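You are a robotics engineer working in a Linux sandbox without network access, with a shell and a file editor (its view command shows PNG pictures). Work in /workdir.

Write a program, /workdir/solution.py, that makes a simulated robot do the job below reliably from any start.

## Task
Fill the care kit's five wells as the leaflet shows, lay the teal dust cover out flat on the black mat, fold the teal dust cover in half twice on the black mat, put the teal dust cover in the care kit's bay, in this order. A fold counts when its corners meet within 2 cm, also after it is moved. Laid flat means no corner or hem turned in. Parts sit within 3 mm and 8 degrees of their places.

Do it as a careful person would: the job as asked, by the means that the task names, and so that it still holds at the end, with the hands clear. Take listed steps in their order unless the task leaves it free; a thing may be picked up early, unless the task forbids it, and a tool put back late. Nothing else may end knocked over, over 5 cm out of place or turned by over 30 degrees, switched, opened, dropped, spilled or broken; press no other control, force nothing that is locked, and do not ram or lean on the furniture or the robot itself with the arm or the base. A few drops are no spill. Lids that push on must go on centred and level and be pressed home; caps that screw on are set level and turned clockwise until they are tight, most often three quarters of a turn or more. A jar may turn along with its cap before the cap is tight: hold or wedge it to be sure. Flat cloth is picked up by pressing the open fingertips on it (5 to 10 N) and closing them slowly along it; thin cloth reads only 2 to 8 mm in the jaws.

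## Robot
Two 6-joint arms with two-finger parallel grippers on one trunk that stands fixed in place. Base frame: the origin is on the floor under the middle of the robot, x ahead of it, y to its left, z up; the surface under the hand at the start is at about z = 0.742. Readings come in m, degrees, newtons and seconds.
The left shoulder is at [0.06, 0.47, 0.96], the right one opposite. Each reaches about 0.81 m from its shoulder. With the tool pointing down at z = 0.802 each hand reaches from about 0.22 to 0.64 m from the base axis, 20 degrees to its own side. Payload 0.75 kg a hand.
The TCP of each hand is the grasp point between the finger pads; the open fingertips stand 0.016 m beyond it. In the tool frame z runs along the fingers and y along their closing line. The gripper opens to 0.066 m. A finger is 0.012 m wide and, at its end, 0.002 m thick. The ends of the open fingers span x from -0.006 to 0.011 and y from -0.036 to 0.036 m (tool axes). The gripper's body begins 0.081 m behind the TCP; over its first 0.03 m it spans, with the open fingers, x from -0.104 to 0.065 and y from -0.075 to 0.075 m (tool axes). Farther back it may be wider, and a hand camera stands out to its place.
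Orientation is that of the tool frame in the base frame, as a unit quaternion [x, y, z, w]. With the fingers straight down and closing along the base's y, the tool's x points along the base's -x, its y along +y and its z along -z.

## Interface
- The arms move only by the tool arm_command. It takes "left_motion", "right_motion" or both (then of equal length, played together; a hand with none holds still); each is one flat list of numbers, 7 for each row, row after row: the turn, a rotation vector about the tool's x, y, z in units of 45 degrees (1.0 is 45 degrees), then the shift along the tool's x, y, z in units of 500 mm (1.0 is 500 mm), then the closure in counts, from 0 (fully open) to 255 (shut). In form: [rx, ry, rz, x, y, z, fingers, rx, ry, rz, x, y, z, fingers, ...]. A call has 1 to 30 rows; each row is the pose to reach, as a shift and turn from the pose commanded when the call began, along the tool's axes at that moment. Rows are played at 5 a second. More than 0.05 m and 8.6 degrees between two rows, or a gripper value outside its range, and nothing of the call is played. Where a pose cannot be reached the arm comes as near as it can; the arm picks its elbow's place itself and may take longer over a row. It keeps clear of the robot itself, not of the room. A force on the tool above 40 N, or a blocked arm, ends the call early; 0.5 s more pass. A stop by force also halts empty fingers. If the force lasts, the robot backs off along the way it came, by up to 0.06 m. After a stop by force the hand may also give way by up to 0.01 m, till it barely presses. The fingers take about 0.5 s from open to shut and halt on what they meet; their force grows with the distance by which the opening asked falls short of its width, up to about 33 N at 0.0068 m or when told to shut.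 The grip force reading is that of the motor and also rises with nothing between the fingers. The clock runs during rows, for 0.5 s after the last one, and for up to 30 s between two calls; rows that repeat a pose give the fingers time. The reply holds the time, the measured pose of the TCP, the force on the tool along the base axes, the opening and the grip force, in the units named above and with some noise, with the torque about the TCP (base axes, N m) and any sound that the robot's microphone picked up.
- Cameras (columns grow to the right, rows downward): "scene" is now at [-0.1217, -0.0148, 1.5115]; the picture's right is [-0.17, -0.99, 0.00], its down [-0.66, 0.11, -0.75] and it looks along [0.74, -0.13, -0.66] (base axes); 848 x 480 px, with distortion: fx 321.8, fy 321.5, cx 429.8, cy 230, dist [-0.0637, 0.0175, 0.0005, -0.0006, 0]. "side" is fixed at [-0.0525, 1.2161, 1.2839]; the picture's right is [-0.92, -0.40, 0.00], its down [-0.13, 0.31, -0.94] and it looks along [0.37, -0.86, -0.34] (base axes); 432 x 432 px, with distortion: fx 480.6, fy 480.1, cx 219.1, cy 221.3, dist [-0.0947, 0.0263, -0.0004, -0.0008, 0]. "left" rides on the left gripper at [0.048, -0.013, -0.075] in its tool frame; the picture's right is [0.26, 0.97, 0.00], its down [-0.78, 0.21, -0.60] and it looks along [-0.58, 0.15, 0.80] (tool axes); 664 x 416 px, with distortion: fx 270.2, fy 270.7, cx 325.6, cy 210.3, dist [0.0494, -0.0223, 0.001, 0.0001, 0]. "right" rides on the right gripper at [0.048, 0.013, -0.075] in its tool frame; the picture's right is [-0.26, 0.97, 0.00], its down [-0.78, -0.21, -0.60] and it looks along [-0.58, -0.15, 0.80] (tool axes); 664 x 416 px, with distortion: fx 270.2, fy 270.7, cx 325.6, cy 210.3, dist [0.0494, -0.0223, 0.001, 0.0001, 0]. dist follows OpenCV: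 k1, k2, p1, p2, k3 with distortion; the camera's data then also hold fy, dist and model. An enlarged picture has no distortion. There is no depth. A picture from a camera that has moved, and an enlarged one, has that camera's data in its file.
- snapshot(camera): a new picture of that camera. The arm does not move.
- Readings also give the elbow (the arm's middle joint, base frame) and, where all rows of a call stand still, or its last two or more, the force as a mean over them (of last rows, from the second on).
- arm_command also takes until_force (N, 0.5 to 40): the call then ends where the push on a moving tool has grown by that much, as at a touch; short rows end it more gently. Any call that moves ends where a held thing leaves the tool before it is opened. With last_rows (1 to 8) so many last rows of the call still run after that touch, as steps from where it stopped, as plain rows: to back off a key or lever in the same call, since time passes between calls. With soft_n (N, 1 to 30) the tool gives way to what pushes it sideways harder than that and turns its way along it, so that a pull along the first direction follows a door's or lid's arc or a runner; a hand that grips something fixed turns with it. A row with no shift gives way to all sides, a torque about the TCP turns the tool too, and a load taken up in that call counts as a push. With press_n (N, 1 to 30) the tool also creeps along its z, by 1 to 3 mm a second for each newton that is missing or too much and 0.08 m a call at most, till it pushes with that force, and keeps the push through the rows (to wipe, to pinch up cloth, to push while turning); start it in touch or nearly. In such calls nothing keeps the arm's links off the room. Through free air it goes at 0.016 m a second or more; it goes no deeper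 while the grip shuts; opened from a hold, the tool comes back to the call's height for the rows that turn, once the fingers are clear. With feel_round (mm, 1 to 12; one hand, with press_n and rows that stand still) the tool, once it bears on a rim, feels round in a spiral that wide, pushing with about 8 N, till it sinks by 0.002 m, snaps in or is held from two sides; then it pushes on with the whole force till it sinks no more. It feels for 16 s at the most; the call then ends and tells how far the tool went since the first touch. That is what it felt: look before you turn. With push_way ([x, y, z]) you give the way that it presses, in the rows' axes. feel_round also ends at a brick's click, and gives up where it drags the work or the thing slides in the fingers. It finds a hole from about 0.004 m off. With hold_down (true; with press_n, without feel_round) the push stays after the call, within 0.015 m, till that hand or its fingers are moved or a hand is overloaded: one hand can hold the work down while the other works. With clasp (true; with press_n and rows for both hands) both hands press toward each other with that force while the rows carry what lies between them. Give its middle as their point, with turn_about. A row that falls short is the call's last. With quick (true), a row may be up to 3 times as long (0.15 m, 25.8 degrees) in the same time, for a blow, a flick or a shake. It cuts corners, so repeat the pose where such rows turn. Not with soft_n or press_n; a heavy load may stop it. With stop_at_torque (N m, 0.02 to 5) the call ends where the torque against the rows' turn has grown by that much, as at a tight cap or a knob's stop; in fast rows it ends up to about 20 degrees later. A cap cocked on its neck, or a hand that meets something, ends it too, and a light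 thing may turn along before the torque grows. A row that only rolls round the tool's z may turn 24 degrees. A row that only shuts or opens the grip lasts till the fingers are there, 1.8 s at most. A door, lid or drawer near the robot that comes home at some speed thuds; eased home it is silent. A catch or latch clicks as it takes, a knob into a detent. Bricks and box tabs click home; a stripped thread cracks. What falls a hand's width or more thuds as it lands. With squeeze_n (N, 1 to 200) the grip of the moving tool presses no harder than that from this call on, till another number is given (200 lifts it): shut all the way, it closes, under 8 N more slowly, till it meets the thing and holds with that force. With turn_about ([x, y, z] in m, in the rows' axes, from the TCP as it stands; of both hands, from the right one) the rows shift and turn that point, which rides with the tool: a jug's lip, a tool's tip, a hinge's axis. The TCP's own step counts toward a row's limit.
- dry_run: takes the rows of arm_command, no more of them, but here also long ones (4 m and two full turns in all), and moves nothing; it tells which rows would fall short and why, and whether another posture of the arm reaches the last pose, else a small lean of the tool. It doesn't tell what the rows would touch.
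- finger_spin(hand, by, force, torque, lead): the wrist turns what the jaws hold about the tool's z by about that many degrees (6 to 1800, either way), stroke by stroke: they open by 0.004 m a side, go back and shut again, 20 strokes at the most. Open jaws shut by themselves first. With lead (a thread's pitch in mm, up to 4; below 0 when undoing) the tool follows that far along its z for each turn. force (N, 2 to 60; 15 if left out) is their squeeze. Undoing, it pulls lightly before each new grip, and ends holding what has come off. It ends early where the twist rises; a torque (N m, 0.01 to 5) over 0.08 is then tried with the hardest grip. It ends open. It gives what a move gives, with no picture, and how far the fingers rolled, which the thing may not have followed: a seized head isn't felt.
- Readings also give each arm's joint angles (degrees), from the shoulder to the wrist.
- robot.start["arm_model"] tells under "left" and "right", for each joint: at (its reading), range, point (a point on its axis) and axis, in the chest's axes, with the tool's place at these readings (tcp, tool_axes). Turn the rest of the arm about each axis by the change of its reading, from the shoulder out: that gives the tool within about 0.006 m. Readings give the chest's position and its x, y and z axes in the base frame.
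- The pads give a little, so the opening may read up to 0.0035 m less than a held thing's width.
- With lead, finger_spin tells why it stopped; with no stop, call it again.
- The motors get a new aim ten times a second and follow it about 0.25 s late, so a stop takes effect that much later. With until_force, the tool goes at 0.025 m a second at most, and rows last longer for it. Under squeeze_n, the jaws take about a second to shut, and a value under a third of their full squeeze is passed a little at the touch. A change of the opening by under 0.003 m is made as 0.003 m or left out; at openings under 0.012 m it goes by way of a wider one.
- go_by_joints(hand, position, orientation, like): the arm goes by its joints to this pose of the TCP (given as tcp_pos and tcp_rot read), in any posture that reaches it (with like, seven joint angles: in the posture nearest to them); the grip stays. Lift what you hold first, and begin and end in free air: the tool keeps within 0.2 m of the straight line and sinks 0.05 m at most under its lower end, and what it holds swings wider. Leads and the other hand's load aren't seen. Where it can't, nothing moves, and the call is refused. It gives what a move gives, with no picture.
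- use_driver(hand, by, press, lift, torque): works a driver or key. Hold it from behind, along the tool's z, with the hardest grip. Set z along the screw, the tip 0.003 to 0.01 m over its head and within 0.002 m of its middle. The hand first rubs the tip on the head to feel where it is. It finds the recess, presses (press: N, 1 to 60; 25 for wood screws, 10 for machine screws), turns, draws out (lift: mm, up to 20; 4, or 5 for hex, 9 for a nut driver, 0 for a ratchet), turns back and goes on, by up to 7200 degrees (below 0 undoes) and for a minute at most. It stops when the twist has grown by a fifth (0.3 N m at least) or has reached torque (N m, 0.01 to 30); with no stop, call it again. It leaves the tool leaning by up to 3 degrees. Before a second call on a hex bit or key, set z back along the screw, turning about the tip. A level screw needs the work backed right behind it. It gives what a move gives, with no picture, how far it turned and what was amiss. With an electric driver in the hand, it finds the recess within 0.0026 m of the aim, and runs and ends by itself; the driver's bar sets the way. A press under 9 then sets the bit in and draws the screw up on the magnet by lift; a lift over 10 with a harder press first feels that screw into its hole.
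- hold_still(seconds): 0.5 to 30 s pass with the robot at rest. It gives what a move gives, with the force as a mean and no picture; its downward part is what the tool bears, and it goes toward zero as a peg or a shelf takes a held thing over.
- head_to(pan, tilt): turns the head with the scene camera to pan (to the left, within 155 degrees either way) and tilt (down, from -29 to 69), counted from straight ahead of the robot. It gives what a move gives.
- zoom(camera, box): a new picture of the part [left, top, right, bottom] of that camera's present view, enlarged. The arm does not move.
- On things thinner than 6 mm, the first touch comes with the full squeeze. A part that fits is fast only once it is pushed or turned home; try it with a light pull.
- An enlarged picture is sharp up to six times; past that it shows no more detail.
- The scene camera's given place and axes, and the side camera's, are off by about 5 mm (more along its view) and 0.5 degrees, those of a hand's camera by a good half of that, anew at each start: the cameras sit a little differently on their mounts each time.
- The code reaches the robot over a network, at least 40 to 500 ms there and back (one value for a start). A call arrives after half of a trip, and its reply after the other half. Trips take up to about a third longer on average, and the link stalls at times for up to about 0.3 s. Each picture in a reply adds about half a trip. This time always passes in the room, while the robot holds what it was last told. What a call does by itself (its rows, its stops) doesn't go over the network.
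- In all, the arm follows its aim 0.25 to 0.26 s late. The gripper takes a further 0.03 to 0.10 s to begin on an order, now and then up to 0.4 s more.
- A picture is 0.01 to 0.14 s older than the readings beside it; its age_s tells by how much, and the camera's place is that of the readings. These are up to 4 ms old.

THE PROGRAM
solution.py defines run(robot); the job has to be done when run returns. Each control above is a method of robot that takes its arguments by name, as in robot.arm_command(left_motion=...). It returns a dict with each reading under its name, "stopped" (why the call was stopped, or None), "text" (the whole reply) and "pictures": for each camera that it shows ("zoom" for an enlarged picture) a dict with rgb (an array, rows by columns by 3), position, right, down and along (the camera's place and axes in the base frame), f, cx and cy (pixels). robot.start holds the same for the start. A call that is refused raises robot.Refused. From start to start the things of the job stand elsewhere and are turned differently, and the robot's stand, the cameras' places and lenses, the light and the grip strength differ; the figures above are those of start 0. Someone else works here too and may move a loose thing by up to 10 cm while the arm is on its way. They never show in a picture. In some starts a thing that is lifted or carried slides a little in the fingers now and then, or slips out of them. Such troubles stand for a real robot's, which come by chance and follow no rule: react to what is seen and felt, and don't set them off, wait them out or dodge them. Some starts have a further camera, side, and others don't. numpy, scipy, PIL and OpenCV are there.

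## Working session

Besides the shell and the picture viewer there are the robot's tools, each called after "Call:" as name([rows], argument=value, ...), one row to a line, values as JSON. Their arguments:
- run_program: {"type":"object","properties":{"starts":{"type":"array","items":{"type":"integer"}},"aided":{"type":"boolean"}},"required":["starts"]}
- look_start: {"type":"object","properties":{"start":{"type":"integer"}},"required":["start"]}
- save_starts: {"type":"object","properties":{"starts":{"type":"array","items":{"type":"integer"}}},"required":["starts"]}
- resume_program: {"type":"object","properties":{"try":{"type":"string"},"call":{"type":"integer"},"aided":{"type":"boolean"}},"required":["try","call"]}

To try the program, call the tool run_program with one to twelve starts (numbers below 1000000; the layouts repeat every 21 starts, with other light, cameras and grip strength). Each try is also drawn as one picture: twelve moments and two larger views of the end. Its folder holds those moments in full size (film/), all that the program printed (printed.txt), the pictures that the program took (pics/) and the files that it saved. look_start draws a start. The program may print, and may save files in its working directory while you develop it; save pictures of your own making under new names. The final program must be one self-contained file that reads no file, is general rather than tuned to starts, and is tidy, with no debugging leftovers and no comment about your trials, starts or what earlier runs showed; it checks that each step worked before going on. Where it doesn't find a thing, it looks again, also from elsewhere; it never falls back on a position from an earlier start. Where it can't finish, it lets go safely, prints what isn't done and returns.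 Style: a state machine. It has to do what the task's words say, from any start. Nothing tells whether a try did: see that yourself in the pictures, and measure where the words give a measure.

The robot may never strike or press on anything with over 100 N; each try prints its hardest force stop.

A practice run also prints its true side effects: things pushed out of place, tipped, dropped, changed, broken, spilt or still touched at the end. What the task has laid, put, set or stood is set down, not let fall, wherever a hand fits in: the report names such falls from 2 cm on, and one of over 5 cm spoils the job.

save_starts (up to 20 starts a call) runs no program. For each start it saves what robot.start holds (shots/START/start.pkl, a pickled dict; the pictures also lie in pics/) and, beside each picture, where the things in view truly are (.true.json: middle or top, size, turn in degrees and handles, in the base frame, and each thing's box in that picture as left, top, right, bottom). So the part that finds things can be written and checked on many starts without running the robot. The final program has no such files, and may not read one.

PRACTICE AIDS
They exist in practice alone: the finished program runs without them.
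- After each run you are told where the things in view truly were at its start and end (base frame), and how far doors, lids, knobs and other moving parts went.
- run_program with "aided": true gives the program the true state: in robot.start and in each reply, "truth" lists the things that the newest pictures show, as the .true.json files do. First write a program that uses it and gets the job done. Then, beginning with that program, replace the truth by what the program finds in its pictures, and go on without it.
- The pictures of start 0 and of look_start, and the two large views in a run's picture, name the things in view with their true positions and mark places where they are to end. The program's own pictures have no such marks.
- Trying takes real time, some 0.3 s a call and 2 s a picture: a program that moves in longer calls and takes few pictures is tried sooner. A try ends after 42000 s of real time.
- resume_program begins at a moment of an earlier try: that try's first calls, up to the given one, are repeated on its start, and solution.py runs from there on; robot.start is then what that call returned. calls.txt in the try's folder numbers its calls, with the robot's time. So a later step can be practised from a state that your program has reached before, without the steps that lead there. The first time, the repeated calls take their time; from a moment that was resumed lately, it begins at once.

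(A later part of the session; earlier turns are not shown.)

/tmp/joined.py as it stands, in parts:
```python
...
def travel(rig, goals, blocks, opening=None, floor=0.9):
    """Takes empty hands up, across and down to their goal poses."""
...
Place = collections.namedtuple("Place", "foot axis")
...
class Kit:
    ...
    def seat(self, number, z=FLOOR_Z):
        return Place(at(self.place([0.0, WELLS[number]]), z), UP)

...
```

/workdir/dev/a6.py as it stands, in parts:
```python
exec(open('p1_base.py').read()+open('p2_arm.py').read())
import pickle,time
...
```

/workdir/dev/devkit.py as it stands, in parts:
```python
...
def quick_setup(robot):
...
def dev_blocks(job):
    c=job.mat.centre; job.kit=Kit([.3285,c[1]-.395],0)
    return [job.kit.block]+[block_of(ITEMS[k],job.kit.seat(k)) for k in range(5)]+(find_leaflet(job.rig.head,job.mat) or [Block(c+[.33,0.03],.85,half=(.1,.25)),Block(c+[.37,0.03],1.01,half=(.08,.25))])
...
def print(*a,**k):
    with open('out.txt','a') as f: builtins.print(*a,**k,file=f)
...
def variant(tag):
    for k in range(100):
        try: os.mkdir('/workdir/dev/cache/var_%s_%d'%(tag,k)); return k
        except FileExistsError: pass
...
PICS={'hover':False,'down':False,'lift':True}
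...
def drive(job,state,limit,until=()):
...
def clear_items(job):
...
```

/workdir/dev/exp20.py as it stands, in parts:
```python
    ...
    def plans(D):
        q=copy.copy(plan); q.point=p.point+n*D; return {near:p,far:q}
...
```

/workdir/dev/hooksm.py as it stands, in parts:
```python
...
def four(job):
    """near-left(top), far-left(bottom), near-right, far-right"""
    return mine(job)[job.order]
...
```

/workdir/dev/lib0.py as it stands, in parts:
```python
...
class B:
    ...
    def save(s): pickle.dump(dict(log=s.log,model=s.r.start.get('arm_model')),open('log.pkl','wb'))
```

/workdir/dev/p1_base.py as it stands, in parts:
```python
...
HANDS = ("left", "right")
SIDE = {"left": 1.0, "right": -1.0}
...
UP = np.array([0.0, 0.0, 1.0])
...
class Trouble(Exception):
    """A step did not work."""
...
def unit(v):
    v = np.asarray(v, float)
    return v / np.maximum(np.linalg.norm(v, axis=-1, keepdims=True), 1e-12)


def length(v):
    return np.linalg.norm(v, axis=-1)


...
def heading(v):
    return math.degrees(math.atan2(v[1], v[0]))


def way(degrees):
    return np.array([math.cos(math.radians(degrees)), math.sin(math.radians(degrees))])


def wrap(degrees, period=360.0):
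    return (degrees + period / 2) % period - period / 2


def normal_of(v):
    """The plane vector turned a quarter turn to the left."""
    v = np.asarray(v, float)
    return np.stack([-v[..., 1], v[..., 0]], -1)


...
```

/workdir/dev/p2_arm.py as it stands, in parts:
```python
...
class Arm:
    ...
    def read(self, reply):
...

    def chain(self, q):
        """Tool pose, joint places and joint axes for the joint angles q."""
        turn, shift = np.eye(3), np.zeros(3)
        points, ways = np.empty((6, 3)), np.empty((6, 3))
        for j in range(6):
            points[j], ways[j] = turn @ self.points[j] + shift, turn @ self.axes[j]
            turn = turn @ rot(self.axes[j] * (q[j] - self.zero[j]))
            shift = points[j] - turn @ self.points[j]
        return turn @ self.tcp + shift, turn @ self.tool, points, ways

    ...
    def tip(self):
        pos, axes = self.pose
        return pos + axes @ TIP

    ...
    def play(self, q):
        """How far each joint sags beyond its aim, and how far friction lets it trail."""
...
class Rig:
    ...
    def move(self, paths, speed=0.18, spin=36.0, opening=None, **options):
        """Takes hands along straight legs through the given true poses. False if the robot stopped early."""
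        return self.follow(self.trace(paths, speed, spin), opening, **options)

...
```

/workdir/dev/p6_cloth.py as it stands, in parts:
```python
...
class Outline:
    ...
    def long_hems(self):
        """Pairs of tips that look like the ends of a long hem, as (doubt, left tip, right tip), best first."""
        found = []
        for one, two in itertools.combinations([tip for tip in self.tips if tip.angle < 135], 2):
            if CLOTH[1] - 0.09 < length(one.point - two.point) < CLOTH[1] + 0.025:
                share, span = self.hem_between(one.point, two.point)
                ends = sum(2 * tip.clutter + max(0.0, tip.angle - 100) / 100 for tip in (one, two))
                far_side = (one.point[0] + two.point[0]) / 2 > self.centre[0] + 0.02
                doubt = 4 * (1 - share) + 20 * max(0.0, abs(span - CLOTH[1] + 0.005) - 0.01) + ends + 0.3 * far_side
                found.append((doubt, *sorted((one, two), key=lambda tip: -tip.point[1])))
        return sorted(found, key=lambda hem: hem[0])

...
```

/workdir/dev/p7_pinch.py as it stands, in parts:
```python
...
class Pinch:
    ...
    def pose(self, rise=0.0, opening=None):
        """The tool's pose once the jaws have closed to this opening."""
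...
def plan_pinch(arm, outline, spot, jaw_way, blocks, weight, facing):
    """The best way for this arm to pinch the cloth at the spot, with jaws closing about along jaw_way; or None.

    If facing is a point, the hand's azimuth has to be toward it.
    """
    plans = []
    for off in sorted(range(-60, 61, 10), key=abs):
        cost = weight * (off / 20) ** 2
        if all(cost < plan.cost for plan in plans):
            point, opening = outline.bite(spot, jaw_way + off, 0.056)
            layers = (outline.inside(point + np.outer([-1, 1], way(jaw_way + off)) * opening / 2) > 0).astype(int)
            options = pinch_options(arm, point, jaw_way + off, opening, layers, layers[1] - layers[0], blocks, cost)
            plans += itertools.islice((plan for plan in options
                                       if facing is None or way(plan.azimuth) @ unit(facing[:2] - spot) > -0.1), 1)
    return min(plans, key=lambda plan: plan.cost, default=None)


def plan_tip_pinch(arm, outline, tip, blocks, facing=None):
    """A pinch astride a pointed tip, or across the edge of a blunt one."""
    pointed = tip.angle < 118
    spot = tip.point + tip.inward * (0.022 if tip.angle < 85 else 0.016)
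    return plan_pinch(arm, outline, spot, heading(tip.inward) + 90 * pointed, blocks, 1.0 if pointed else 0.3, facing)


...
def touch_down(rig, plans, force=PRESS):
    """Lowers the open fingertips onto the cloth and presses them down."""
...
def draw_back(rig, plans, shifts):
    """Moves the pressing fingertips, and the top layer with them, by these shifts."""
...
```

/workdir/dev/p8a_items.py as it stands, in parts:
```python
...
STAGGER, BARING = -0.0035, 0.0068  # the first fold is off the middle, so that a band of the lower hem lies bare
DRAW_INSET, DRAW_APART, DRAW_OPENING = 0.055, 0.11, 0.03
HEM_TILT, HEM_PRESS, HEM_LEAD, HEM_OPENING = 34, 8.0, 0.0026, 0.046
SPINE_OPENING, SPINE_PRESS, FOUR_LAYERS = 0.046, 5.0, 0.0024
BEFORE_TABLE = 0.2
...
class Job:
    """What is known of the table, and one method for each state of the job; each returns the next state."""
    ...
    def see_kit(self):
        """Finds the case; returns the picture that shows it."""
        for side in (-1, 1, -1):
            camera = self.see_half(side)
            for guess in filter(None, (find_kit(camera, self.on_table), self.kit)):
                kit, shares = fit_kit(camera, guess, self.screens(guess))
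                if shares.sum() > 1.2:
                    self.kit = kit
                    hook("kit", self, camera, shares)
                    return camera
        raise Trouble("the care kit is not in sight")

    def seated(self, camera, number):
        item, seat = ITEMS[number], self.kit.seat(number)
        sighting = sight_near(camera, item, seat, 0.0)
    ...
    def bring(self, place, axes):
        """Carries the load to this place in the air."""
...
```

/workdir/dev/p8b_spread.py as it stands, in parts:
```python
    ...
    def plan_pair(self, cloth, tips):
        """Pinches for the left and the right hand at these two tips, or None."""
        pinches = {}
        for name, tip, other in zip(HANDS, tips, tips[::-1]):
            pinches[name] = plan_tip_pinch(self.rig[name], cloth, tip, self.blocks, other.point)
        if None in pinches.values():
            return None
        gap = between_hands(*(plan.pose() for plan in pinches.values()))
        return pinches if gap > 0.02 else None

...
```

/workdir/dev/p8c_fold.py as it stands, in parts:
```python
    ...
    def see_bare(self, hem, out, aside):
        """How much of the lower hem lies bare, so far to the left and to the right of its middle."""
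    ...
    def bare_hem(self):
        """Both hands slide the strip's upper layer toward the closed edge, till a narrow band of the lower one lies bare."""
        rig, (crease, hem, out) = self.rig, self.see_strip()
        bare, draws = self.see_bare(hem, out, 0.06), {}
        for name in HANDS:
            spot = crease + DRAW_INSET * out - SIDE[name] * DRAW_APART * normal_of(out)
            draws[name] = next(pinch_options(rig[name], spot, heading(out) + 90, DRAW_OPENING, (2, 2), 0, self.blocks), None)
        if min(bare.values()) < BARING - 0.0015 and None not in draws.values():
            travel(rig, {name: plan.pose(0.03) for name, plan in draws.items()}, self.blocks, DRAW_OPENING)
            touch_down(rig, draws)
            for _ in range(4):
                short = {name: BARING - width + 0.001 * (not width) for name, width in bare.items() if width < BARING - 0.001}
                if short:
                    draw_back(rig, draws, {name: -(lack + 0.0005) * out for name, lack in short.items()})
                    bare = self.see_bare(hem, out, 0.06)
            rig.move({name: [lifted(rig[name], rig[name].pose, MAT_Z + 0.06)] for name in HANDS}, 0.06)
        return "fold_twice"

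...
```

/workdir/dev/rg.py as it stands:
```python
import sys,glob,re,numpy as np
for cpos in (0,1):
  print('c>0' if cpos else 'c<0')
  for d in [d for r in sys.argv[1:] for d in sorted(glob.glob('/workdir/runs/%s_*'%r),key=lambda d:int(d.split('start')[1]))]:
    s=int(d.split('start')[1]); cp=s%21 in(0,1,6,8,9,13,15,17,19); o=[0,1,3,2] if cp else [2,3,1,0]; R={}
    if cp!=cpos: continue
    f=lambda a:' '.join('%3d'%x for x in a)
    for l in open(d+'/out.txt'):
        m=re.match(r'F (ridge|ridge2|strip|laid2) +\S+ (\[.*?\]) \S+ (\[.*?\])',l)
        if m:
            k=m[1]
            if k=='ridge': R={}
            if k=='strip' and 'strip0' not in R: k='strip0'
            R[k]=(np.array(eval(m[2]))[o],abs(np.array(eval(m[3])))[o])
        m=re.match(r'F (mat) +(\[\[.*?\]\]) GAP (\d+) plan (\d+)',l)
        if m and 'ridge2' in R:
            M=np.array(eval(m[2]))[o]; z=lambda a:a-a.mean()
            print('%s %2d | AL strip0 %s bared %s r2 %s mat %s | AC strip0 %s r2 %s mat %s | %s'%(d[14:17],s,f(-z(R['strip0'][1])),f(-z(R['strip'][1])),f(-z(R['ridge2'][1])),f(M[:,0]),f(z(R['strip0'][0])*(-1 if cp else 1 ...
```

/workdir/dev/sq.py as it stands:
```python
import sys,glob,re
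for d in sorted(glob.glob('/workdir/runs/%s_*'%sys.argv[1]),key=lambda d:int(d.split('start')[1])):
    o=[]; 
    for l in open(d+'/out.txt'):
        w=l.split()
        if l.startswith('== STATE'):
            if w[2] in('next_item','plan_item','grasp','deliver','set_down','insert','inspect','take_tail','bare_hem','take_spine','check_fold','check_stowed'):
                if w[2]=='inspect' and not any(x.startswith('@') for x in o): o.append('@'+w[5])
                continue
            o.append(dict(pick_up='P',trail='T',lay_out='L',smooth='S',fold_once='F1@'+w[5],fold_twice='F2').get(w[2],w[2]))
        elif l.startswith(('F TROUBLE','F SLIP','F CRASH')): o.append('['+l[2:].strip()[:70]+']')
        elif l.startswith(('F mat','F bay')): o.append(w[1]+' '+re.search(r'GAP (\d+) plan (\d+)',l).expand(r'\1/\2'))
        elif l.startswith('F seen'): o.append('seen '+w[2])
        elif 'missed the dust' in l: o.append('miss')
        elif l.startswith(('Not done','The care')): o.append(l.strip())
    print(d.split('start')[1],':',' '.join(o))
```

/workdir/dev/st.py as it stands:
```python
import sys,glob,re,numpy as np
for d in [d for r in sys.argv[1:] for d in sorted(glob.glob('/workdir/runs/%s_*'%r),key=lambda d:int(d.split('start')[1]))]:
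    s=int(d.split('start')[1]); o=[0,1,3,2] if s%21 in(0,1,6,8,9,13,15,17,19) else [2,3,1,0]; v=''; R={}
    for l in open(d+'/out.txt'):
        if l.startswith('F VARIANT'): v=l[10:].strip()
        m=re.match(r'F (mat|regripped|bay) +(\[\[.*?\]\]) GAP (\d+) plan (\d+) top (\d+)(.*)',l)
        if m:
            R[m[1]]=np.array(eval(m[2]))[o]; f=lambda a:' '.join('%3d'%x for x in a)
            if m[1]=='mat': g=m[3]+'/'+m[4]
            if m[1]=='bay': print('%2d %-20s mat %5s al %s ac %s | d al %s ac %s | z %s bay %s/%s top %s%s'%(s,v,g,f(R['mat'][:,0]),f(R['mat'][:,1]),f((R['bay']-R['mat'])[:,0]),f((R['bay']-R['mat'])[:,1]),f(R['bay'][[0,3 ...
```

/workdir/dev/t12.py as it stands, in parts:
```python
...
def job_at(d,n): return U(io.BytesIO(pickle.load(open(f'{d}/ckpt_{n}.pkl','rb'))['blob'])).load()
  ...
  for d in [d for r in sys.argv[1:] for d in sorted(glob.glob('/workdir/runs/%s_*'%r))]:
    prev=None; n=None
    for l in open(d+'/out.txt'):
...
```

```bash
cd /workdir/dev && python3 - <<'E'
def sub(f,a,b):
    s=open(f).read(); assert s.count(a)==1,(f,a,s.count(a)); open(f,'w').write(s.replace(a,b))
sub('p2_arm.py','''    def chain(self, q):
''','''    def lose_aim(self):
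        """After a stop the robot aims at where the arm stands, which is known only roughly."""
        self.aim, self.adrift = self.q - self.play(self.q)[0], True

    def chain(self, q):
''')
E
python3 t12.py 137 | tail -120; python3 sq.py 137 | cut -c1-400; python3 rg.py 137
```

```text
open  run  n prev | side z angle along in ridge w
0.82 137_40  401 0.93 | 297 z 8 a101 p 15   9 r  38 w 2.0 | 191 z19 a 97 p 30  51 r 120 w 1.8
0.83 137_34  589 0.57 | 231 z14 a131 p 40  34 r 131 w 2.5 | 207 z 1 a 75 p 46  10 r 133 w 2.8
0.83 137_36  540 0.90 | 230 z15 a121 p 37  20 r  92 w 2.9 | 305 z 2 a 97 p 13  11 r  38 w 1.3
0.84 137_22  456 0.46 | 277 z 2 a 44 p 22 -10 r -30 w 2.0 | 191 z22 a132 p 35  40 r 126 w 2.6
0.84 137_25  244 0.50 | 249 z 1 a 93 p 11  10 r  44 w 2.1 | 221 z 6 a 77 p  7 -14 r -23 w 1.5
0.85 137_25  463 0.86 | 245 z 8 a118 p 26   2 r  51 w 2.1 | 254 z 6 a112 p 15   6 r  35 w 1.9
0.85 137_36  507 0.90 | 221 z19 a114 p 12   7 r  35 w 1.8 | 271 z 3 a 98 p 12  12 r  38 w 2.1
0.86 137_25  447 0.88 | 237 z10 a111 p 18   8 r  40 w 1.9 | 253 z18 a132 p 37  13 r  85 w 2.1
0.87 137_21  248 0.56 | 254 z29 a 63 p  1 -18 r -41 w 1.9 | 269 z 1 a100 p 11  12 r  32 w 1.9
0.87 137_36  473 0.54 | 247 z20 a110 p 20   2 r  31 w 2.1 | 295 z 7 a 67 p 25  -6 r -35 w 2.6
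0.87 137_40  448 0.52 | 291 z-1 a 73 p 36   2 r -19 w 2.2 | 268 z 1 a 93 p  6  15 r  39 w 1.8
0.88 137_23  555 0.96 | 259 z 6 a103 p 14  12 r  37 w 1.9 | 270 z 6 a 97 p 14   9 r  36 w 2.4
0.88 137_25  431 0.54 | 243 z 9 a120 p 20  48 r -23 w 2.3 | 251 z27 a 65 p  8 -14 r -12 w 2.1
0.89 137_36  428 0.93 | 250 z 7 a101 p 16   6 r  35 w 1.8 | 267 z 5 a101 p 13  10 r  38 w 1.8
0.90 137_25  478 0.85 | 272 z14 a124 p 30  41 r -32 w 2.3 | 254 z 9 a103 p 11  13 r  31 w 1.3
0.90 137_36  489 0.87 | 253 z 7 a114 p 14   7 r  34 w 2.1 | 267 z 1 a 97 p 13   9 r  41 w 1.6
0.90 137_36  522 0.85 | 256 z 3 a102 p 15   6 r  39 w 1.3 | 265 z 1 a 95 p 12   9 r  42 w 1.3
0.91 137_27  442 0.52 | 282 z-1 a 83 p 26  -7 r -42 w 1.9 | 293 z 1 a 97 p 10  10 r  41 w 1.9
0.91 137_32  274 0.60 | 311 z 1 a101 p 11  12 r  48 w 1.9 | 288 z 1 a103 p  8 -16 r 132 w 2.5
0.91 137_34  410 0.55 | 314 z10 a 88 p 12  -5 r -24 w 1.8 | 272 z 7 a105 p  9  18 r  46 w 2.3
0.91 137_40  538 0.54 | 297 z26 a 67 p  9 -15 r -12 w 1.8 | 278 z 1 a106 p  4  23 r  43 w 1.8
0.92 137_34  627 0.95 | 294 z23 a 66 p  1  22 r  24 w 1.4 | 296 z13 a 87 p 43   8 r  93 w 2.9
0.92 137_40  468 0.87 | 298 z 2 a105 p  9  13 r  38 w 1.2 | 305 z20 a 42 p 23  54 r 133 w 1.6
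0.92 137_40  552 0.91 | 290 z 1 a113 p 10  13 r  38 w 1.6 | 289 z24 a110 p -4  43 r  25 w 0.4
0.92 137_40  571 0.92 | 304 z 2 a100 p 13  10 r  38 w 1.8 | 299 z24 a102 p 33  38 r 103 w 4.0
0.93 137_36  408 0.54 | 287 z 7 a 82 p  8  10 r   1 w 2.1 | 289 z 1 a100 p 10  10 r  38 w 1.6
0.93 137_40  381 0.77 | 314 z 3 a100 p 14   9 r  38 w 0.8 | 300 z 1 a101 p 10   7 r  43 w 1.2
0.94 137_22  472 0.84 | 302 z 1 a 97 p 13  11 r  42 w 1.1 | 295 z 1 a103 p  9  14 r  41 w 2.4
0.94 137_40  489 0.92 | 315 z19 a 84 p  4  11 r  40 w 1.8 | 268 z 6 a 95 p 43  13 r  98 w 2.2
0.95 137_22  304 0.54 | 302 z 1 a104 p 12  13 r  51 w 1.3 | 300 z 9 a 90 p 10  -9 r -28 w 2.0
0.95 137_23  415 0.55 | 302 z 4 a 95 p 15 -14 r -41 w 1.9 | 307 z 1 a101 p  9  11 r  47 w 2.2
0.95 137_27  241 0.55 | 318 z 7 a 88 p 12  -8 r -32 w 1.3 | 308 z 1 a 98 p 12   9 r  38 w 2.6
0.95 137_27  492 0.98 | 265 z 8 a109 p 14   9 r  34 w 2.2 | 295 z 1 a 96 p 11   9 r  44 w 1.0
0.95 137_34  608 0.83 | 281 z 1 a 92 p 13  12 r  41 w 2.2 | 305 z 1 a101 p 11  10 r  42 w 2.3
0.95 137_36  276 0.57 | 313 z 5 a101 p  9 -17 r -43 w 1.8 | 302 z 1 a 98 p  8  15 r  33 w 1.3
0.96 137_21  552 0.60 | 294 z 8 a 72 p 19  -8 r -28 w 1.9 | 311 z 1 a 96 p  5  17 r  41 w 1.5
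0.96 137_23  539 0.53 | 287 z10 a 61 p 25  -9 r -24 w 2.2 | 293 z 1 a102 p 14   8 r  37 w 1.1
0.96 137_34  673 0.57 | 273 z 4 a 89 p 10 -21 r 130 w 2.5 | 288 z13 a102 p 12  37 r  19 w 2.5
0.96 137_36  297 0.95 | 316 z 4 a103 p 13  11 r  39 w 0.5 | 293 z 1 a 94 p 12   9 r  40 w 0.8
0.96 137_38  443 0.56 | 314 z 5 a102 p 30  11 r -38 w 2.0 | 302 z 9 a 93 p  8  21 r  41 w 2.1
0.96 137_41  541 0.53 | 272 z 7 a104 p 15  14 r  40 w 1.9 | 308 z20 a 70 p  8 -13 r -19 w 8.7
0.97 137_21  400 0.53 | 308 z10 a 77 p 19 -10 r -28 w 1.9 | 313 z 7 a113 p  7  17 r  46 w 1.9
0.97 137_25  495 0.90 | 292 z 4 a 89 p 15   8 r  39 w 1.7 | 304 z 1 a 96 p 12  10 r  45 w 0.8
0.97 137_34  426 0.91 | 316 z 1 a100 p 14  11 r  39 w 1.1 | 308 z 1 a 98 p 11  10 r  40 w 1.2
0.98 137_22  548 0.74 | 301 z 1 a 92 p 14  12 r  43 w 2.6 | 311 z16 a113 p  0  28 r  34 w 1.3
0.98 137_23  263 0.57 | 314 z16 a 59 p 27  -5 r -26 w 1.6 | 311 z 1 a103 p  9  12 r  43 w 1.9
0.98 137_23  490 0.57 | 312 z14 a107 p 10 -16 r -27 w 1.6 | 307 z 6 a114 p 14   9 r  43 w 1.9
0.98 137_23  570 0.88 | 300 z 4 a109 p 17   8 r  40 w 1.9 | 295 z 1 a102 p  9  14 r  42 w 1.6
0.98 137_27  475 0.92 | 308 z14 a 81 p 21   8 r  36 w 1.9 | 315 z 3 a 98 p 11  10 r  44 w 1.9
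0.98 137_32  492 0.38 | 306 z 9 a110 p  2  30 r  36 w 1.9 | 299 z 4 a105 p-11 -28 r -35 w 1.7
0.98 137_38  271 0.57 | 299 z 1 a 96 p 13  10 r  43 w 1.3 | 316 z18 a 92 p 11  -6 r -40 w 1.1
0.98 137_38  565 0.54 | 306 z 4 a105 p 14  11 r  46 w 1.1 | 306 z 8 a 65 p  4 -26 r -42 w 1.8
0.99 137_21  267 0.87 | 312 z 1 a 99 p 15   9 r  41 w 1.1 | 306 z 1 a 96 p 12  11 r  45 w 1.1
0.99 137_23  436 0.95 | 306 z 1 a101 p 15   7 r  40 w 2.2 | 315 z 5 a 98 p 10  11 r  38 w 1.9
0.99 137_25  262 0.84 | 304 z 5 a100 p 15  12 r  38 w 1.3 | 307 z 6 a103 p 10  11 r  35 w 1.5
0.99 137_32  289 0.91 | 313 z 1 a101 p 17   6 r  40 w 2.7 | 312 z 6 a107 p  4  25 r  35 w 1.9
0.99 137_34  253 0.58 | 313 z 1 a 96 p 14  11 r  44 w 1.7 | 312 z13 a 87 p 15   2 r -33 w 1.4
1.00 137_27  258 0.95 | 312 z 1 a 98 p 13   9 r  43 w 1.9 | 310 z 9 a106 p 14   7 r  35 w 1.6
21 : @309 P T L L L S F1@496 F2 mat 22/16 seen 22 unfold T L L S F1@791 F2 [TROUBLE fold_twice the hems of the first fold do not lie as they shoul] leave_cloth unfold miss [TROUBLE unfold the fingers missed the dust cover] leave_cloth unfold T L miss L P T L L S S F1@1182 F2 [TROUBLE fold_twice a pinch has missed a layer] leave_cloth unfold T L L
22 : @346 P T L L L P T L L S F1@647 F2 [TROUBLE fold_twice a pinch has missed a layer] leave_cloth unfold T L L L L L P T L P T L L S F1@1242 F2 mat 13/11 seen 17
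23 : search [TROUBLE grasp the grease tub does not stand as it did] recover_item search @377 P T L L S F1@534 F2 mat 11/9 seen 4 stow bay 20/19 seen 20 unfold T L L L L [SLIP lay_out the load slipped out of the fingers] recover_cloth T L L P T L L L L S F1@1284 F2 mat 17/13 seen 10 stow bay 18/13 seen 16
25 : @380 P T L L L S F1@584 F2 mat 13/11 seen 12 stow bay 22/20 seen 22 unfold T L P T L L L L L L S F1@1220 F2 mat 9/7 seen 9 stow bay 17/14 seen 17
27 : @320 P T L L L S F1@507 F2 mat 11/10 seen 11 stow bay 20/19 seen 17 unfold T L P T L L miss L L S F1@1038 F2 [TROUBLE fold_twice a pinch has missed a layer] leave_cloth unfold T L miss P T L L L
29 : 
32 : [TROUBLE grasp the grease tub is no longer where it was] recover_item @373 P T L [SLIP lay_out the load slipped out of the fingers] recover_cloth T L L L S F1@623 F2 mat 16/12 seen 12 stow bay 21/13 seen 17 unfold T P T P T L P T L L S F1@1136 F2 mat 23/16 seen 10 stow bay 44/41 seen 47 unfold T
34 : @299 P T L L S F1@443 F2 mat 13/12 seen 15 stow bay 19/18 seen 20 unfold T L L L S F1@806 F2 mat 17/16 seen 20 unfold T L P T L L L L P T L L S F1@1368 F2 mat 26/20 seen 27
36 : @478 P T L L L S F1@709 F2 [TROUBLE fold_twice the hems of the first fold do not lie as they shoul] leave_cloth unfold T L L L L P T L L L L L L P T
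38 : @368 P T L L S F1@520 F2 mat 23/10 seen 16 stow bay 29/21 seen 20 unfold T L L S F1@891 F2 [TROUBLE fold_twice a pinch has missed a layer] leave_cloth unfold T L L S F1@1178 F2 [TROUBLE fold_twice a pinch has missed a layer] leave_cloth unfold T L L
40 : [SLIP deliver the load slipped out of the fingers] recover_item [TROUBLE grasp the grease tub is no longer where it was] recover_item @612 P T P T L L miss L L P T L L L L P T L L L L
41 : @369 P T [SLIP trail the load slipped out of the fingers] return_cloth recover_cloth P T L P T L miss P miss P T L P T L P T L P T L P T L P T L P T L P T L P T L L S
c<0
137 23 | AL strip0   1  -1   1  -2 bared   3  -2  -1   0 r2   1  -1   0   0 mat  -1  -4   0   5 | AC strip0   1   0  -3   0 r2  -1   4   0  -1 mat  -1   1  -3   3 | 9
137 23 | AL strip0   1   1  -4   2 bared   1  -2  -5   6 r2   0  -2  -4   6 mat  -1  -4  -2   7 | AC strip0   3   2  -2  -3 r2  -2   0   3  -1 mat  -3  -4   4   2 | 13
137 25 | AL strip0   2  -1  -1   0 bared   2  -1  -3   3 r2   1  -4  -2   5 mat   3  -4  -5   6 | AC strip0   1   0   0  -1 r2  -7   0   6   1 mat  -1   3  -2   0 | 11
137 25 | AL strip0   0  -2  -1   2 bared   1  -3  -3   5 r2   0  -3  -2   5 mat   0  -3  -2   4 | AC strip0   1  -1   0  -1 r2   0   4   0  -5 mat  -1   0   0   1 | 7
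137 32 | AL strip0   2   0  -1   0 bared   3   0  -4   1 r2   3  -2  -2   1 mat   1  -5  -3   7 | AC strip0   0   0  -1   1 r2   1   4  -1  -4 mat  -1   0  -2   2 | 12
137 32 | AL strip0   2   0   0  -1 bared   3   0  -3   0 r2   3   0  -4   0 mat  -2  -3  -4   8 | AC strip0   0   2  -1  -1 r2  -3   5   3  -4 mat  -7  -1   3   6 | 16
c>0
137 21 | AL strip0   4  -3   0  -1 bared   5  -5  -2   2 r2   6  -3  -2   0 mat  10  -5  -5   0 | AC strip0   0   1   0  -2 r2  -1   2   1  -1 mat   0  -3   4  -1 | 16
137 22 | AL strip0   1  -5   5  -1 bared   5  -6   0   2 r2   7  -3  -2  -1 mat   2  -4  -2   4 | AC strip0   0  11  -4  -7 r2   5   1  -2  -5 mat   7  -2  -1  -3 | 11
137 27 | AL strip0   1  -2   0   0 bared   2  -3  -1   3 r2   3   0  -3   0 mat   4  -4  -3   3 | AC strip0  -1   0   2  -1 r2   0   4   0  -3 mat  -3  -5   5   3 | 10
137 34 | AL strip0   0   0   0   0 bared   1  -2  -1   3 r2   0  -1  -1   3 mat   7  -4  -5   3 | AC strip0   0   1   0  -1 r2  -6  -2   5   4 mat   0   0   2  -1 | 12
137 34 | AL strip0   0   0   0   1 bared   1  -2  -2   2 r2   2  -2  -1   1 mat   9  -5  -5   0 | AC strip0  -2   2   1  -1 r2   0   1   2  -3 mat  -4  -2   3   2 | 16
137 34 | AL strip0   6  -6   1  -1 bared   9  -6  -2   0 r2   7  -3  -3  -1 mat   8  -6  -4   2 | AC strip0   3   0   0  -2 r2  -5   7   0  -2 mat   6  -8   3  -1 | 20
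137 38 | AL strip0   2  -2   0   0 bared   4  -4  -1   0 r2   2  -2  -1   0 mat   5  -2  -3   0 | AC strip0   3   0   0  -3 r2 -10  -2   7   6 mat   1  -5   3   1 | 10
```

```bash
cd /workdir/dev && sed -i "s|    prev=None; n=None\$|    prev=None; n=None\n    if not os.path.exists(d+'/out.txt'): continue|" t12.py && for r in 137 136 134 133 132 131 130 129 128 127 126 125 124 123 122 121 120; do python3 t12.py $r 2>/dev/null | tail -n +2; done > /tmp/lays.txt; wc -l /tmp/lays.txt; python3 - <<'E'
import re,numpy as np
R=[]
for l in open('/tmp/lays.txt'):
    h,a,b=l.split('|'); P=[[float(x) for x in re.findall(r'-?\d+\.?\d*',s)] for s in (a,b)]
    for k in (0,1): R.append([float(h.split()[0]),float(h.split()[3]),k]+P[k]+P[1-k])
R=np.array(R); np.save('/tmp/lays.npy',R)
op,prev,k,side,z,ang,al,inn,r,w=R[:,:10].T; o=R[:,10:]
good_other=(o[:,5]>-45)&(o[:,5]<60)&(o[:,3]<28)&(o[:,4]<32)
m=(r>20)&(r<60)&good_other
def show(n,x,bins):
    print(n)
    for a,b in zip(bins,bins[1:]):
        s=m&(x>=a)&(x<b)
        if s.sum(): print('  %6.1f..%6.1f n%3d side %.0f  ok %.2f'%(a,b,s.sum(),side[s].mean(),(side[s]>=292).mean()))
show('al-in',al-inn,[-60,-15,-6,0,3,6,9,12,40]); show('r',r,[20,33,36,39,42,45,60]); show('z',z,[-3,2,5,8,12,40]); show('ang',ang,[50,94,98,102,106,110,140]); show('w',w,[0,1,1.4,1.8,2.2,9]); show('prev',prev,[0,.7,.88,.93,1.1]); show('k',k,[0,1,2])
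m=(r>-60)&(r<5)&good_other|(r>120)&good_other
show('across in',inn,[-40,-20,-12,-6,0,15,60]); show('across al',al,[-20,5,12,20,28,60])
E
```

```text
106 /tmp/lays.txt
al-in
   -60.0.. -15.0 n  7 side 295  ok 0.57
   -15.0..  -6.0 n  7 side 290  ok 0.71
    -6.0..   0.0 n 19 side 296  ok 0.74
     0.0..   3.0 n 29 side 295  ok 0.66
     3.0..   6.0 n 32 side 292  ok 0.72
     6.0..   9.0 n 13 side 300  ok 0.92
     9.0..  12.0 n  9 side 281  ok 0.44
    12.0..  40.0 n  8 side 288  ok 0.62
r
    20.0..  33.0 n  6 side 281  ok 0.33
    33.0..  36.0 n 18 side 282  ok 0.56
    36.0..  39.0 n 20 side 295  ok 0.65
    39.0..  42.0 n 29 side 297  ok 0.76
    42.0..  45.0 n 31 side 299  ok 0.84
    45.0..  60.0 n 21 side 291  ok 0.67
z
    -3.0..   2.0 n 66 side 299  ok 0.80
     2.0..   5.0 n 22 side 297  ok 0.73
     5.0..   8.0 n 18 side 283  ok 0.44
     8.0..  12.0 n  8 side 290  ok 0.62
    12.0..  40.0 n 11 side 272  ok 0.45
ang
    50.0..  94.0 n 10 side 291  ok 0.70
    94.0..  98.0 n 30 side 296  ok 0.70
    98.0.. 102.0 n 40 side 298  ok 0.78
   102.0.. 106.0 n 24 side 288  ok 0.62
   106.0.. 110.0 n  8 side 296  ok 0.75
   110.0.. 140.0 n 13 side 282  ok 0.54
w
     0.0..   1.0 n  7 side 303  ok 0.86
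     1.0..   1.4 n 26 side 301  ok 0.92
     1.4..   1.8 n 24 side 297  ok 0.75
     1.8..   2.2 n 48 side 286  ok 0.54
     2.2..   9.0 n 20 side 292  ok 0.65
prev
     0.0..   0.7 n 43 side 294  ok 0.67
     0.7..   0.9 n 38 side 290  ok 0.66
     0.9..   0.9 n 19 side 299  ok 0.79
     0.9..   1.1 n 25 side 292  ok 0.72
k
     0.0..   1.0 n 63 side 292  ok 0.68
     1.0..   2.0 n 62 side 295  ok 0.71
across in
   -40.0.. -20.0 n  3 side 264  ok 0.67
   -20.0.. -12.0 n 12 side 288  ok 0.67
   -12.0..  -6.0 n 10 side 295  ok 0.60
    -6.0..   0.0 n 11 side 307  ok 0.91
     0.0..  15.0 n  4 side 301  ok 0.50
    15.0..  60.0 n  7 side 264  ok 0.29
across al
   -20.0..   5.0 n  7 side 291  ok 0.71
     5.0..  12.0 n 11 side 296  ok 0.73
    12.0..  20.0 n 14 side 299  ok 0.71
    20.0..  28.0 n  8 side 293  ok 0.62
    28.0..  60.0 n  6 side 269  ok 0.33
```

```bash
cd /workdir/dev && python3 sq.py 136 134 | cut -c1-200; python3 st.py 136 134; grep -H "== STATE bare_hem" ../runs/13[46]_*/out.txt | cut -c1-80; cat exp65.py; grep -n "def quick_setup" -A45 devkit.py | cut -c1-200; grep -n "def drive" -A28 devkit.py | cut -c1-200; grep -n "def variant" -A8 devkit.py
```

```text
2 : @30 P T L L miss L S F1@274 F2 [TROUBLE fold_twice a pinch has missed a layer]
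3 : @32 P T L L S F1@171 F2 mat 29/27 seen 21 stow bay 33/31 seen 23
4 : @41 P T L L L P T L P T
5 : @34 P T L miss L P T L L S S
6 : @31 P T L L L S F1@233 F2 mat 17/17 seen 11 stow bay 79/79 seen 61
7 : @33 P T L L [SLIP lay_out the load slipped out of the fingers] recover_cloth T L L L S
10 : @34 P T L P T L L L L
11 : @34 P T L L L L L L P
12 : @38 P T L L L S F1@257 F2 mat 14/13 seen 9 stow bay 17/16 seen 19
14 : @39 P T L miss miss L L L S
16 : @38 P T L miss L L S F1@259 F2 mat 15/15 seen 11 stow bay 14/12 seen 8
18 : @28 P T L L S F1@171 F2 mat 27/26 seen 31 stow bay 51/51 seen 51
 3 0.015 -25 0.003 95   mat 29/27 al   0  -7  -6  13 ac  -6  -8   2  11 | d al   9   1  -2  -7 ac   0  -5   2   4 | z  16   4 bay 33/31 top 35 [59, 86]
 6 0.01 0 0.0 92        mat 17/17 al   2  -5  -1   3 ac  -9  -4   7   6 | d al  42 -11 -15 -15 ac -27  10   8   9 | z   3   3 bay 79/79 top 43 [-88, 86]
12 0.03 -15 0.003 95    mat 14/13 al  -2  -4  -1   7 ac  -3  -4   4   3 | d al   9   1  -1  -8 ac  -3  -5   3   4 | z  16   8 bay 17/16 top 36 [51, 96]
16 0.03 -15 0.003 95    mat 15/15 al   0  -6  -3   9 ac   1  -1   2  -2 | d al   3   1  -1  -2 ac   1  -1  -3   2 | z  15   3 bay 14/12 top 43 [23, 92]
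18 0 -25 0.003 95       mat 27/26 al   6   1   4 -11 ac  -3  10   6 -13 | d al  25  -7  -9  -8 ac   4  -4   0   1 | z   8   3 bay 51/51 top 40 [29, 90]
 0                      mat 16/13 al   4  -1  -3   0 ac   0  -7   1   6 | d al   7  -1  -3  -3 ac  -2   2   0   1 | z  18   3 bay 22/16 top 40 [-109, 69]
 0                      mat 13/12 al   0   1   0   0 ac   8   0  -5  -2 | d al  10  -4  -4  -3 ac  -6   3   3   0 | z  11   5 bay 16/16 top 29 [-77, 91]
 2                      mat 17/15 al  -3  -3  -2   8 ac  -5  -3   2   5 | d al   7   3  -1  -9 ac  -7  -5   6   8 | z  11   3 bay 27/25 top 28 [44, 108]
 6                      mat   8/7 al   1  -2  -2   4 ac   3  -3   2  -1 | d al  13  -3  -3  -8 ac -11  -5  -8  24 | z   8   3 bay 35/35 top 36 [-78, 96]
 8                      mat 14/13 al   1  -2  -2   4 ac   0  -7   2   5 | d al  14  -3  -4  -8 ac  -8  -3 -10  20 | z   7   3 bay 39/39 top 39 [-73, 99]
10                      mat  10/9 al   1  -2  -2   3 ac  -1   5  -2  -2 | d al   5   0  -1  -4 ac  -3  -8   4   7 | z  17   8 bay 15/11 top 25 [46, 105]
11                      mat 15/14 al   0  -5  -3   8 ac  -3  -2   1   4 | d al  12   0  -3  -9 ac  -5  -5   4   7 | z   9   3 bay 23/22 top 30 [40, 104]
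11                      mat   9/7 al   2  -3  -2   4 ac   1   0  -1   0 | d al   9  -2  -2  -6 ac -11  -8   8  10 | z  10   3 bay 24/23 top 28 [50, 101]
15                      mat 15/14 al   0   2  -5   3 ac  -1   8  -5  -3 | d al  10  -4   0  -7 ac  -1   3   0   0 | z  13   9 bay 19/18 top 36 [-96, 81]
../runs/134_start0/out.txt:== STATE bare_hem 264 t 488 11:55:36
../runs/134_start0/out.txt:== STATE bare_hem 412 t 829 12:10:23
../runs/134_start1/out.txt:== STATE bare_hem 245 t 478 11:52:57
../runs/134_start10/out.txt:== STATE bare_hem 307 t 640 12:00:07
../runs/134_start11/out.txt:== STATE bare_hem 245 t 473 11:52:25
../runs/134_start11/out.txt:== STATE bare_hem 394 t 821 12:09:52
../runs/134_start15/out.txt:== STATE bare_hem 318 t 718 12:03:19
../runs/134_start2/out.txt:== STATE bare_hem 260 t 562 11:57:50
../runs/134_start3/out.txt:== STATE bare_hem 241 t 436 11:53:21
../runs/134_start4/out.txt:== STATE bare_hem 245 t 538 11:56:28
../runs/134_start5/out.txt:== STATE bare_hem 267 t 488 11:57:23
../runs/134_start5/out.txt:== STATE bare_hem 410 t 816 12:11:00
../runs/134_start6/out.txt:== STATE bare_hem 311 t 580 11:57:16
../runs/134_start8/out.txt:== STATE bare_hem 261 t 539 11:58:38
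../runs/136_start12/out.txt:== STATE bare_hem 106 t 298 20:17:21
../runs/136_start16/out.txt:== STATE bare_hem 120 t 296 20:17:56
../runs/136_start18/out.txt:== STATE bare_hem 90 t 209 20:13:46
../runs/136_start2/out.txt:== STATE bare_hem 112 t 314 20:17:35
../runs/136_start3/out.txt:== STATE bare_hem 80 t 205 20:12:40
../runs/136_start6/out.txt:== STATE bare_hem 100 t 267 20:15:16
_cf=Job.check_fold
def cf(job):
    _cf(job); C=four(job); return 'stow' if length(C[:,None]-C[None]).max()<.045 else 'end'
Job.check_fold=cf
def run(robot):
    global JOB,OFF_MIDDLE,LEAD,SKEW,STEER,OVER
    spy,job,rig=quick_setup(robot); JOB=job; PICS.clear()
    job.blocks=dev_blocks(job); job.leaflet=job.blocks[6:]; clear_items(job)
    if job.mat.centre[1]<0: OFF_MIDDLE,LEAD=((.03,-15),(.015,-25),(0,-25))[variant('e65')%3]; SKEW=.003
    else: OFF_MIDDLE,STEER,OVER=.01,92,.005
    print('F VARIANT',OFF_MIDDLE,LEAD,SKEW,STEER)
    drive(job,'inspect',330,('unfold','next_item'))
55:def quick_setup(robot):
56-    if robot.start['t']>0: return resumed(robot)
57-    spy=Spy(robot); job=Job(spy); rig=job.rig; fn='/workdir/dev/cache/cal_%s.pkl'%start_key(robot)
58-    job.survey()
59-    if os.path.exists(fn): use_cal(job,fn)
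60-    else:
61-        job.calibrate(); d={h:rig[h].fit for h in HANDS}; d['mat']=(job.mat.centre,job.mat.turn); d['head']=(rig.head_turn,rig.head_shift)
62-        pickle.dump(d,open('cal_%s.pkl'%start_key(robot),'wb'))
63-    return spy,job,rig
64-def dev_blocks(job):
65-    c=job.mat.centre; job.kit=Kit([.3285,c[1]-.395],0)
66-    return [job.kit.block]+[block_of(ITEMS[k],job.kit.seat(k)) for k in range(5)]+(find_leaflet(job.rig.head,job.mat) or [Block(c+[.33,0.03],.85,half=(.1,.25)),Block(c+[.37,0.03],1.01,half=(.08,.25
67-def gaps(job,tag):
68-    t=job.rig.robot.thing('cover')
69-    if t is None: return print(tag,'no truth')
70-    C=np.array(t['own_corners']); D=length(C[:,None]-C[None]); P=length(C[:,None,:2]-C[None,:,:2])
71-    print('G %-9s n%d t%.0f top %.3f rel %s max %.0f plan %.0f sides %s w %s'%(tag,job.rig.robot.n,job.rig.robot.t,t['top_z'],np.round((C-np.r_[C[:,:2].mean(0),MAT_Z])*1e3).astype(int).tolist(),D.m
72-def mine(job):
73-    """true corners in the program's frame"""
74-    C=own(job.rig.robot); c=job.mat.centre[1]; c=min((.12,.07,-.08,-.18),key=lambda v:abs(v-c)); return np.c_[job.mat.place(C[:,:2]-[.48,c]),C[:,2]]
75-def frame(job,tag,origin=None,bay=False):
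76-    if job.rig.robot.thing('cover') is None or job.along is None or tag in('ridge','hanging'): return
77-    C=mine(job); F=np.array([job.along,job.out]) if not(bay or tag=='laid') else np.array([[0,1],[-SIDE[job.turner],0]])
78-    o=C[:,:2].mean(0) if origin is None else origin[:2]; R=np.c_[(C[:,:2]-o)@F.T,C[:,2]-MAT_Z]*1e3
79-    if tag=='strip':
80-        i=int(np.argmin(C[:,0])); job.order=[i,i^1,3-(i^1),3-i]
81-    R=R[getattr(job,'order',[0,1,2,3])]; print('F %-8s'%tag,R.round().astype(int).tolist(),'w',[round(job.rig[h].opening*1e3,1) for h in HANDS])
82-def own(spy): return np.array(spy.thing('cover')['own_corners'])
83-def status(rig,h,goal=None,tag=''):
84-    a=rig[h]; p,R=a.pose
85-    print('%s n%d t%.1f %s tip'%(tag,rig.robot.n,rig.robot.t,h[0]),a.tip,'' if goal is None else 'err %s %s dq %s'%(((p-goal[0])*1e3).round(1),np.degrees(rotvec(R@goal[1].T)).round(1),np.degrees(a.
86-
87-import builtins
88-def print(*a,**k):
89-    with open('out.txt','a') as f: builtins.print(*a,**k,file=f)
90-def cover(spy):
91-    t=spy.thing('cover')
92-    return None if t is None else 'open %.2f top %.3f corners %s'%(t['lies_open'],t['top_z'],t['own_corners'])
93-def variant(tag):
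94-    for k in range(100):
95-        try: os.mkdir('/workdir/dev/cache/var_%s_%d'%(tag,k)); return k
96-        except FileExistsError: pass
97-def lean(rig,h): R=rig[h].pose[1]; return 'bank %.2f tilt %.2f'%(np.degrees(np.arcsin(R[2,1])),np.degrees(np.arcsin(R[2,0])))
98-def corners_txt(spy):
99-    t=spy.thing('cover')
100-    if t is None: return None
174:def drive(job,state,limit,until=()):
175-    global JOB; JOB=job; spy=job.rig.robot; import traceback; fails=collections.Counter()
176-    while state!='end' and state not in until and (spy.t<limit or state in('bare_hem','fold_twice','take_spine','check_fold','stow','check_stowed') or job.stowed):
177-        print('== STATE',state,spy.n,'t %.0f'%spy.t,time.strftime('%H:%M:%S')); ckpt(job,state=state)
178-        try: state=getattr(job,state)()
179-        except (Trouble,spy.Refused,ValueError,IndexError) as e:
180-            print('F SLIP' if isinstance(e,Slip) else 'F TROUBLE',state,e); fails[state]+=1
181-            if not isinstance(e,Trouble): print(traceback.format_exc())
182-            state=FALLBACKS[state] if fails[state]<MOST_FAILURES else 'give_up'
183-        except Exception: print('F CRASH',traceback.format_exc()); break
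184-    print('== END',state,spy.n,spy.t); ckpt(job,state=state); return state
185-def clear_items(job):
186-    rig=job.rig; arm=rig['left']; c=job.mat.centre[1]; P=[]
187-    for k in range(5):
188-        t=item_truth(rig.robot,k)
189-        if t and t[0][1]<c+.42: P.append((np.array(t[0][:2]),ITEMS[k].radius))
190-    path=[]
191-    for p,r in sorted(P,key=lambda e:-e[0][1]):
192-        w=ITEMS[0].radius; a=p-[0,r+.018]; b=np.array([np.clip(p[0],.33,.66),c+.45])
193-        path+=[leaned(arm,at(s,z),attitude(-90,0),.58) for s,z in((a,.87),(a,.752),(b,.752),(b-[0,.02],.87))]
194-    if not path: return
195-    try:
196-        travel(rig,{'left':path[0]},job.blocks,.006)
197-        for i in range(0,len(path),4):
198-            if not rig.move({'left':path[i:i+4]},.22): rig.move({'left':[lifted(arm,arm.pose,.9)]})
199-    except Trouble as e: print('clear',e)
200-    job.park()
93:def variant(tag):
94-    for k in range(100):
95-        try: os.mkdir('/workdir/dev/cache/var_%s_%d'%(tag,k)); return k
96-        except FileExistsError: pass
97-def lean(rig,h): R=rig[h].pose[1]; return 'bank %.2f tilt %.2f'%(np.degrees(np.arcsin(R[2,1])),np.degrees(np.arcsin(R[2,0])))
98-def corners_txt(spy):
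99-    t=spy.thing('cover')
100-    if t is None: return None
101-    C=np.array(t['own_corners']); return 'open %.2f top %.3f %s sides %s diag %s'%(t['lies_open'],t['top_z'],C.tolist(),length(C-np.roll(C,-1,0)).round(3),length(C[:2]-C[2:]).round(3))
```

```bash
cd /workdir/dev && python3 - <<'E'
def sub(f,a,b):
    s=open(f).read(); assert s.count(a)==1,(f,a,s.count(a)); open(f,'w').write(s.replace(a,b))
sub('p8c_fold.py','''        bare, draws = self.see_bare(hem, out, 0.06), {}
        for name in HANDS:
            spot = crease + DRAW_INSET * out - SIDE[name] * DRAW_APART * normal_of(out)
''','''        ends, draws = {name: -SIDE[name] * normal_of(out) for name in HANDS}, {}
        for name in HANDS:
            spot = crease + DRAW_INSET * out + DRAW_APART * ends[name]
''')
sub('p8c_fold.py','''        if min(bare.values()) < BARING - 0.0015 and None not in draws.values():
            travel(rig, {name: plan.pose(0.03) for name, plan in draws.items()}, self.blocks, DRAW_OPENING)
            touch_down(rig, draws)
            for _ in range(4):
                short = {name: BARING - width + 0.001 * (not width) for name, width in bare.items() if width < BARING - 0.001}
                if short:
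                    draw_back(rig, draws, {name: -(lack + 0.0005) * out for name, lack in short.items()})
                    bare = self.see_bare(hem, out, 0.06)
''','''        if None not in draws.values():
            travel(rig, {name: plan.pose(0.03) for name, plan in draws.items()}, self.blocks, DRAW_OPENING)
            touch_down(rig, draws)
            draw_back(rig, draws, {name: CREEP[self.far] * ends[self.far] + TAUTEN * ends[name] for name in HANDS})
            for _ in range(4):
                bare = self.see_bare(hem, out, 0.06)
                short = {name: BARING - width + 0.001 * (not width) for name, width in bare.items() if width < BARING - 0.001}
                if not short:
                    break
                draw_back(rig, draws, {name: -(lack + 0.0005) * out for name, lack in short.items()})
''')
sub('p8a_items.py','''DRAW_INSET, DRAW_APART, DRAW_OPENING = 0.055, 0.11, 0.03
''','''DRAW_INSET, DRAW_APART, DRAW_OPENING = 0.055, 0.11, 0.03
CREEP, TAUTEN = {"left": 0.005, "right": 0.002}, 0.002
''')
sub('p8a_items.py','''            self.kit = kit
            return "insert"
        self.tries[self.number] += 1
        self.bring(Place(self.places[self.number].foot + 0.02 * UP, UP), move.take)
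        self.move = move._replace(goal=self.places[self.number], put=move.take, packs=False)
        return "set_down"
''','''            self.kit = kit
            return "insert"
        self.see_kit()
        if length(self.kit.seat(self.number).foot[:2] - goal.foot[:2]) > 0.004:
            raise Trouble("the care kit is no longer where it was")
        return "insert"
''')
sub('p6_cloth.py','if tip.angle < 135], 2)','if tip.angle < 145], 2)')
sub('p7_pinch.py','''            plans += itertools.islice((plan for plan in options
                                       if facing is None or way(plan.azimuth) @ unit(facing[:2] - spot) > -0.1), 1)
''','''            for plan in options:
                askew = 0.0 if facing is None else abs(wrap(plan.azimuth - heading(facing[:2] - spot)))
                if askew < 96:
                    plan.cost += (max(0.0, askew - 55) / 15) ** 2
                    plans.append(plan)
                    break
''')
sub('p7_pinch.py','''def plan_tip_pinch(arm, outline, tip, blocks, facing=None):
    """A pinch astride a pointed tip, or across the edge of a blunt one."""
    pointed = tip.angle < 118
    spot = tip.point + tip.inward * (0.022 if tip.angle < 85 else 0.016)
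''','''def plan_tip_pinch(arm, outline, tip, blocks, facing=None, bluntest=118):
    """A pinch astride a pointed tip, or across the edge of a blunt one."""
    pointed = tip.angle < bluntest
    spot = tip.point + tip.inward * (np.interp(tip.angle, [84, 86, 108, 135], [0.022, 0.016, 0.016, 0.011]) if pointed else 0.016)
''')
sub('p8b_spread.py','cloth, tip, self.blocks, other.point)','cloth, tip, self.blocks, other.point, 145)')
E
grep -n "def unit" -A4 p1_base.py
cat > exp66.py <<'E'
_cf=Job.check_fold
def cf(job):
    _cf(job); C=four(job); return 'stow' if length(C[:,None]-C[None]).max()<.035 else 'end'
Job.check_fold=cf
def run(robot):
    global JOB,TAUTEN
    spy,job,rig=quick_setup(robot); JOB=job; PICS.clear()
    job.blocks=dev_blocks(job); job.leaflet=job.blocks[6:]; clear_items(job)
    if job.mat.centre[1]>0: CREEP['left'],TAUTEN=((.004,.002),(.008,.002),(.004,.004))[variant('e66')%3]
    else: CREEP['right'],TAUTEN=((.002,.002),(.002,.004))[variant('e66r')%2]
    print('F VARIANT',CREEP['left' if job.mat.centre[1]>0 else 'right'],TAUTEN)
    drive(job,'inspect',450,('unfold','next_item'))
E
./mk.sh hooksm.py exp66.py; cat > t13.py <<'E'
exec(open('/workdir/dev/t12.py').read().split("if __name__")[0])
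for d,ns in (('137_start41',None),('137_start36',None)):
    d='/workdir/runs/'+d
    for l in open(d+'/out.txt'):
        m=re.match(r'SEE inspect \d+ open (\S+)',l)
        if m: op=m[1]
        m=re.match(r'== STATE (pick_up) (\d+)',l)
        if m:
            job=job_at(d,int(m[2])); H=job.cloth.long_hems()
            print(d[-7:],m[2],op,[(round(h[0],2),round(h[1].angle),round(h[2].angle),job.plan_pair(job.cloth,h[1:]) is not None) for h in H[:3]])
E
python3 t13.py
```

```text
33:def unit(v):
34-    v = np.asarray(v, float)
35-    return v / np.maximum(np.linalg.norm(v, axis=-1, keepdims=True), 1e-12)
36-
37-
built
undefined []
start41 207 0.21 []
start41 221 0.25 []
start41 247 0.53 [(np.float64(2.1), 106, 121, True), (np.float64(2.39), 92, 137, True)]
start41 284 0.52 [(np.float64(2.18), 65, 142, True)]
start41 293 0.52 [(np.float64(2.09), 66, 131, True)]
start41 318 0.56 [(np.float64(1.5), 138, 79, True), (np.float64(1.51), 73, 141, True)]
start41 350 0.59 [(np.float64(1.42), 111, 140, True), (np.float64(1.56), 136, 71, True)]
start41 376 0.56 [(np.float64(1.05), 48, 139, True), (np.float64(2.32), 140, 93, True)]
start41 406 0.54 [(np.float64(1.11), 29, 140, True), (np.float64(2.25), 140, 67, True), (np.float64(2.36), 140, 136, True)]
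start41 432 0.55 [(np.float64(1.69), 140, 74, True), (np.float64(1.69), 49, 138, True)]
start41 458 0.55 [(np.float64(1.51), 39, 138, True), (np.float64(1.98), 137, 51, True)]
start41 484 0.54 [(np.float64(1.33), 42, 137, True), (np.float64(2.68), 141, 46, True)]
start41 510 0.49 [(np.float64(1.52), 42, 142, True), (np.float64(2.17), 137, 77, True)]
start36 240 0.20 []
start36 441 0.89 [(np.float64(0.46), 111, 94, True), (np.float64(1.14), 80, 93, True)]
start36 549 0.83 [(np.float64(0.26), 96, 96, True), (np.float64(2.89), 62, 74, False), (np.float64(3.32), 106, 74, False)]
```

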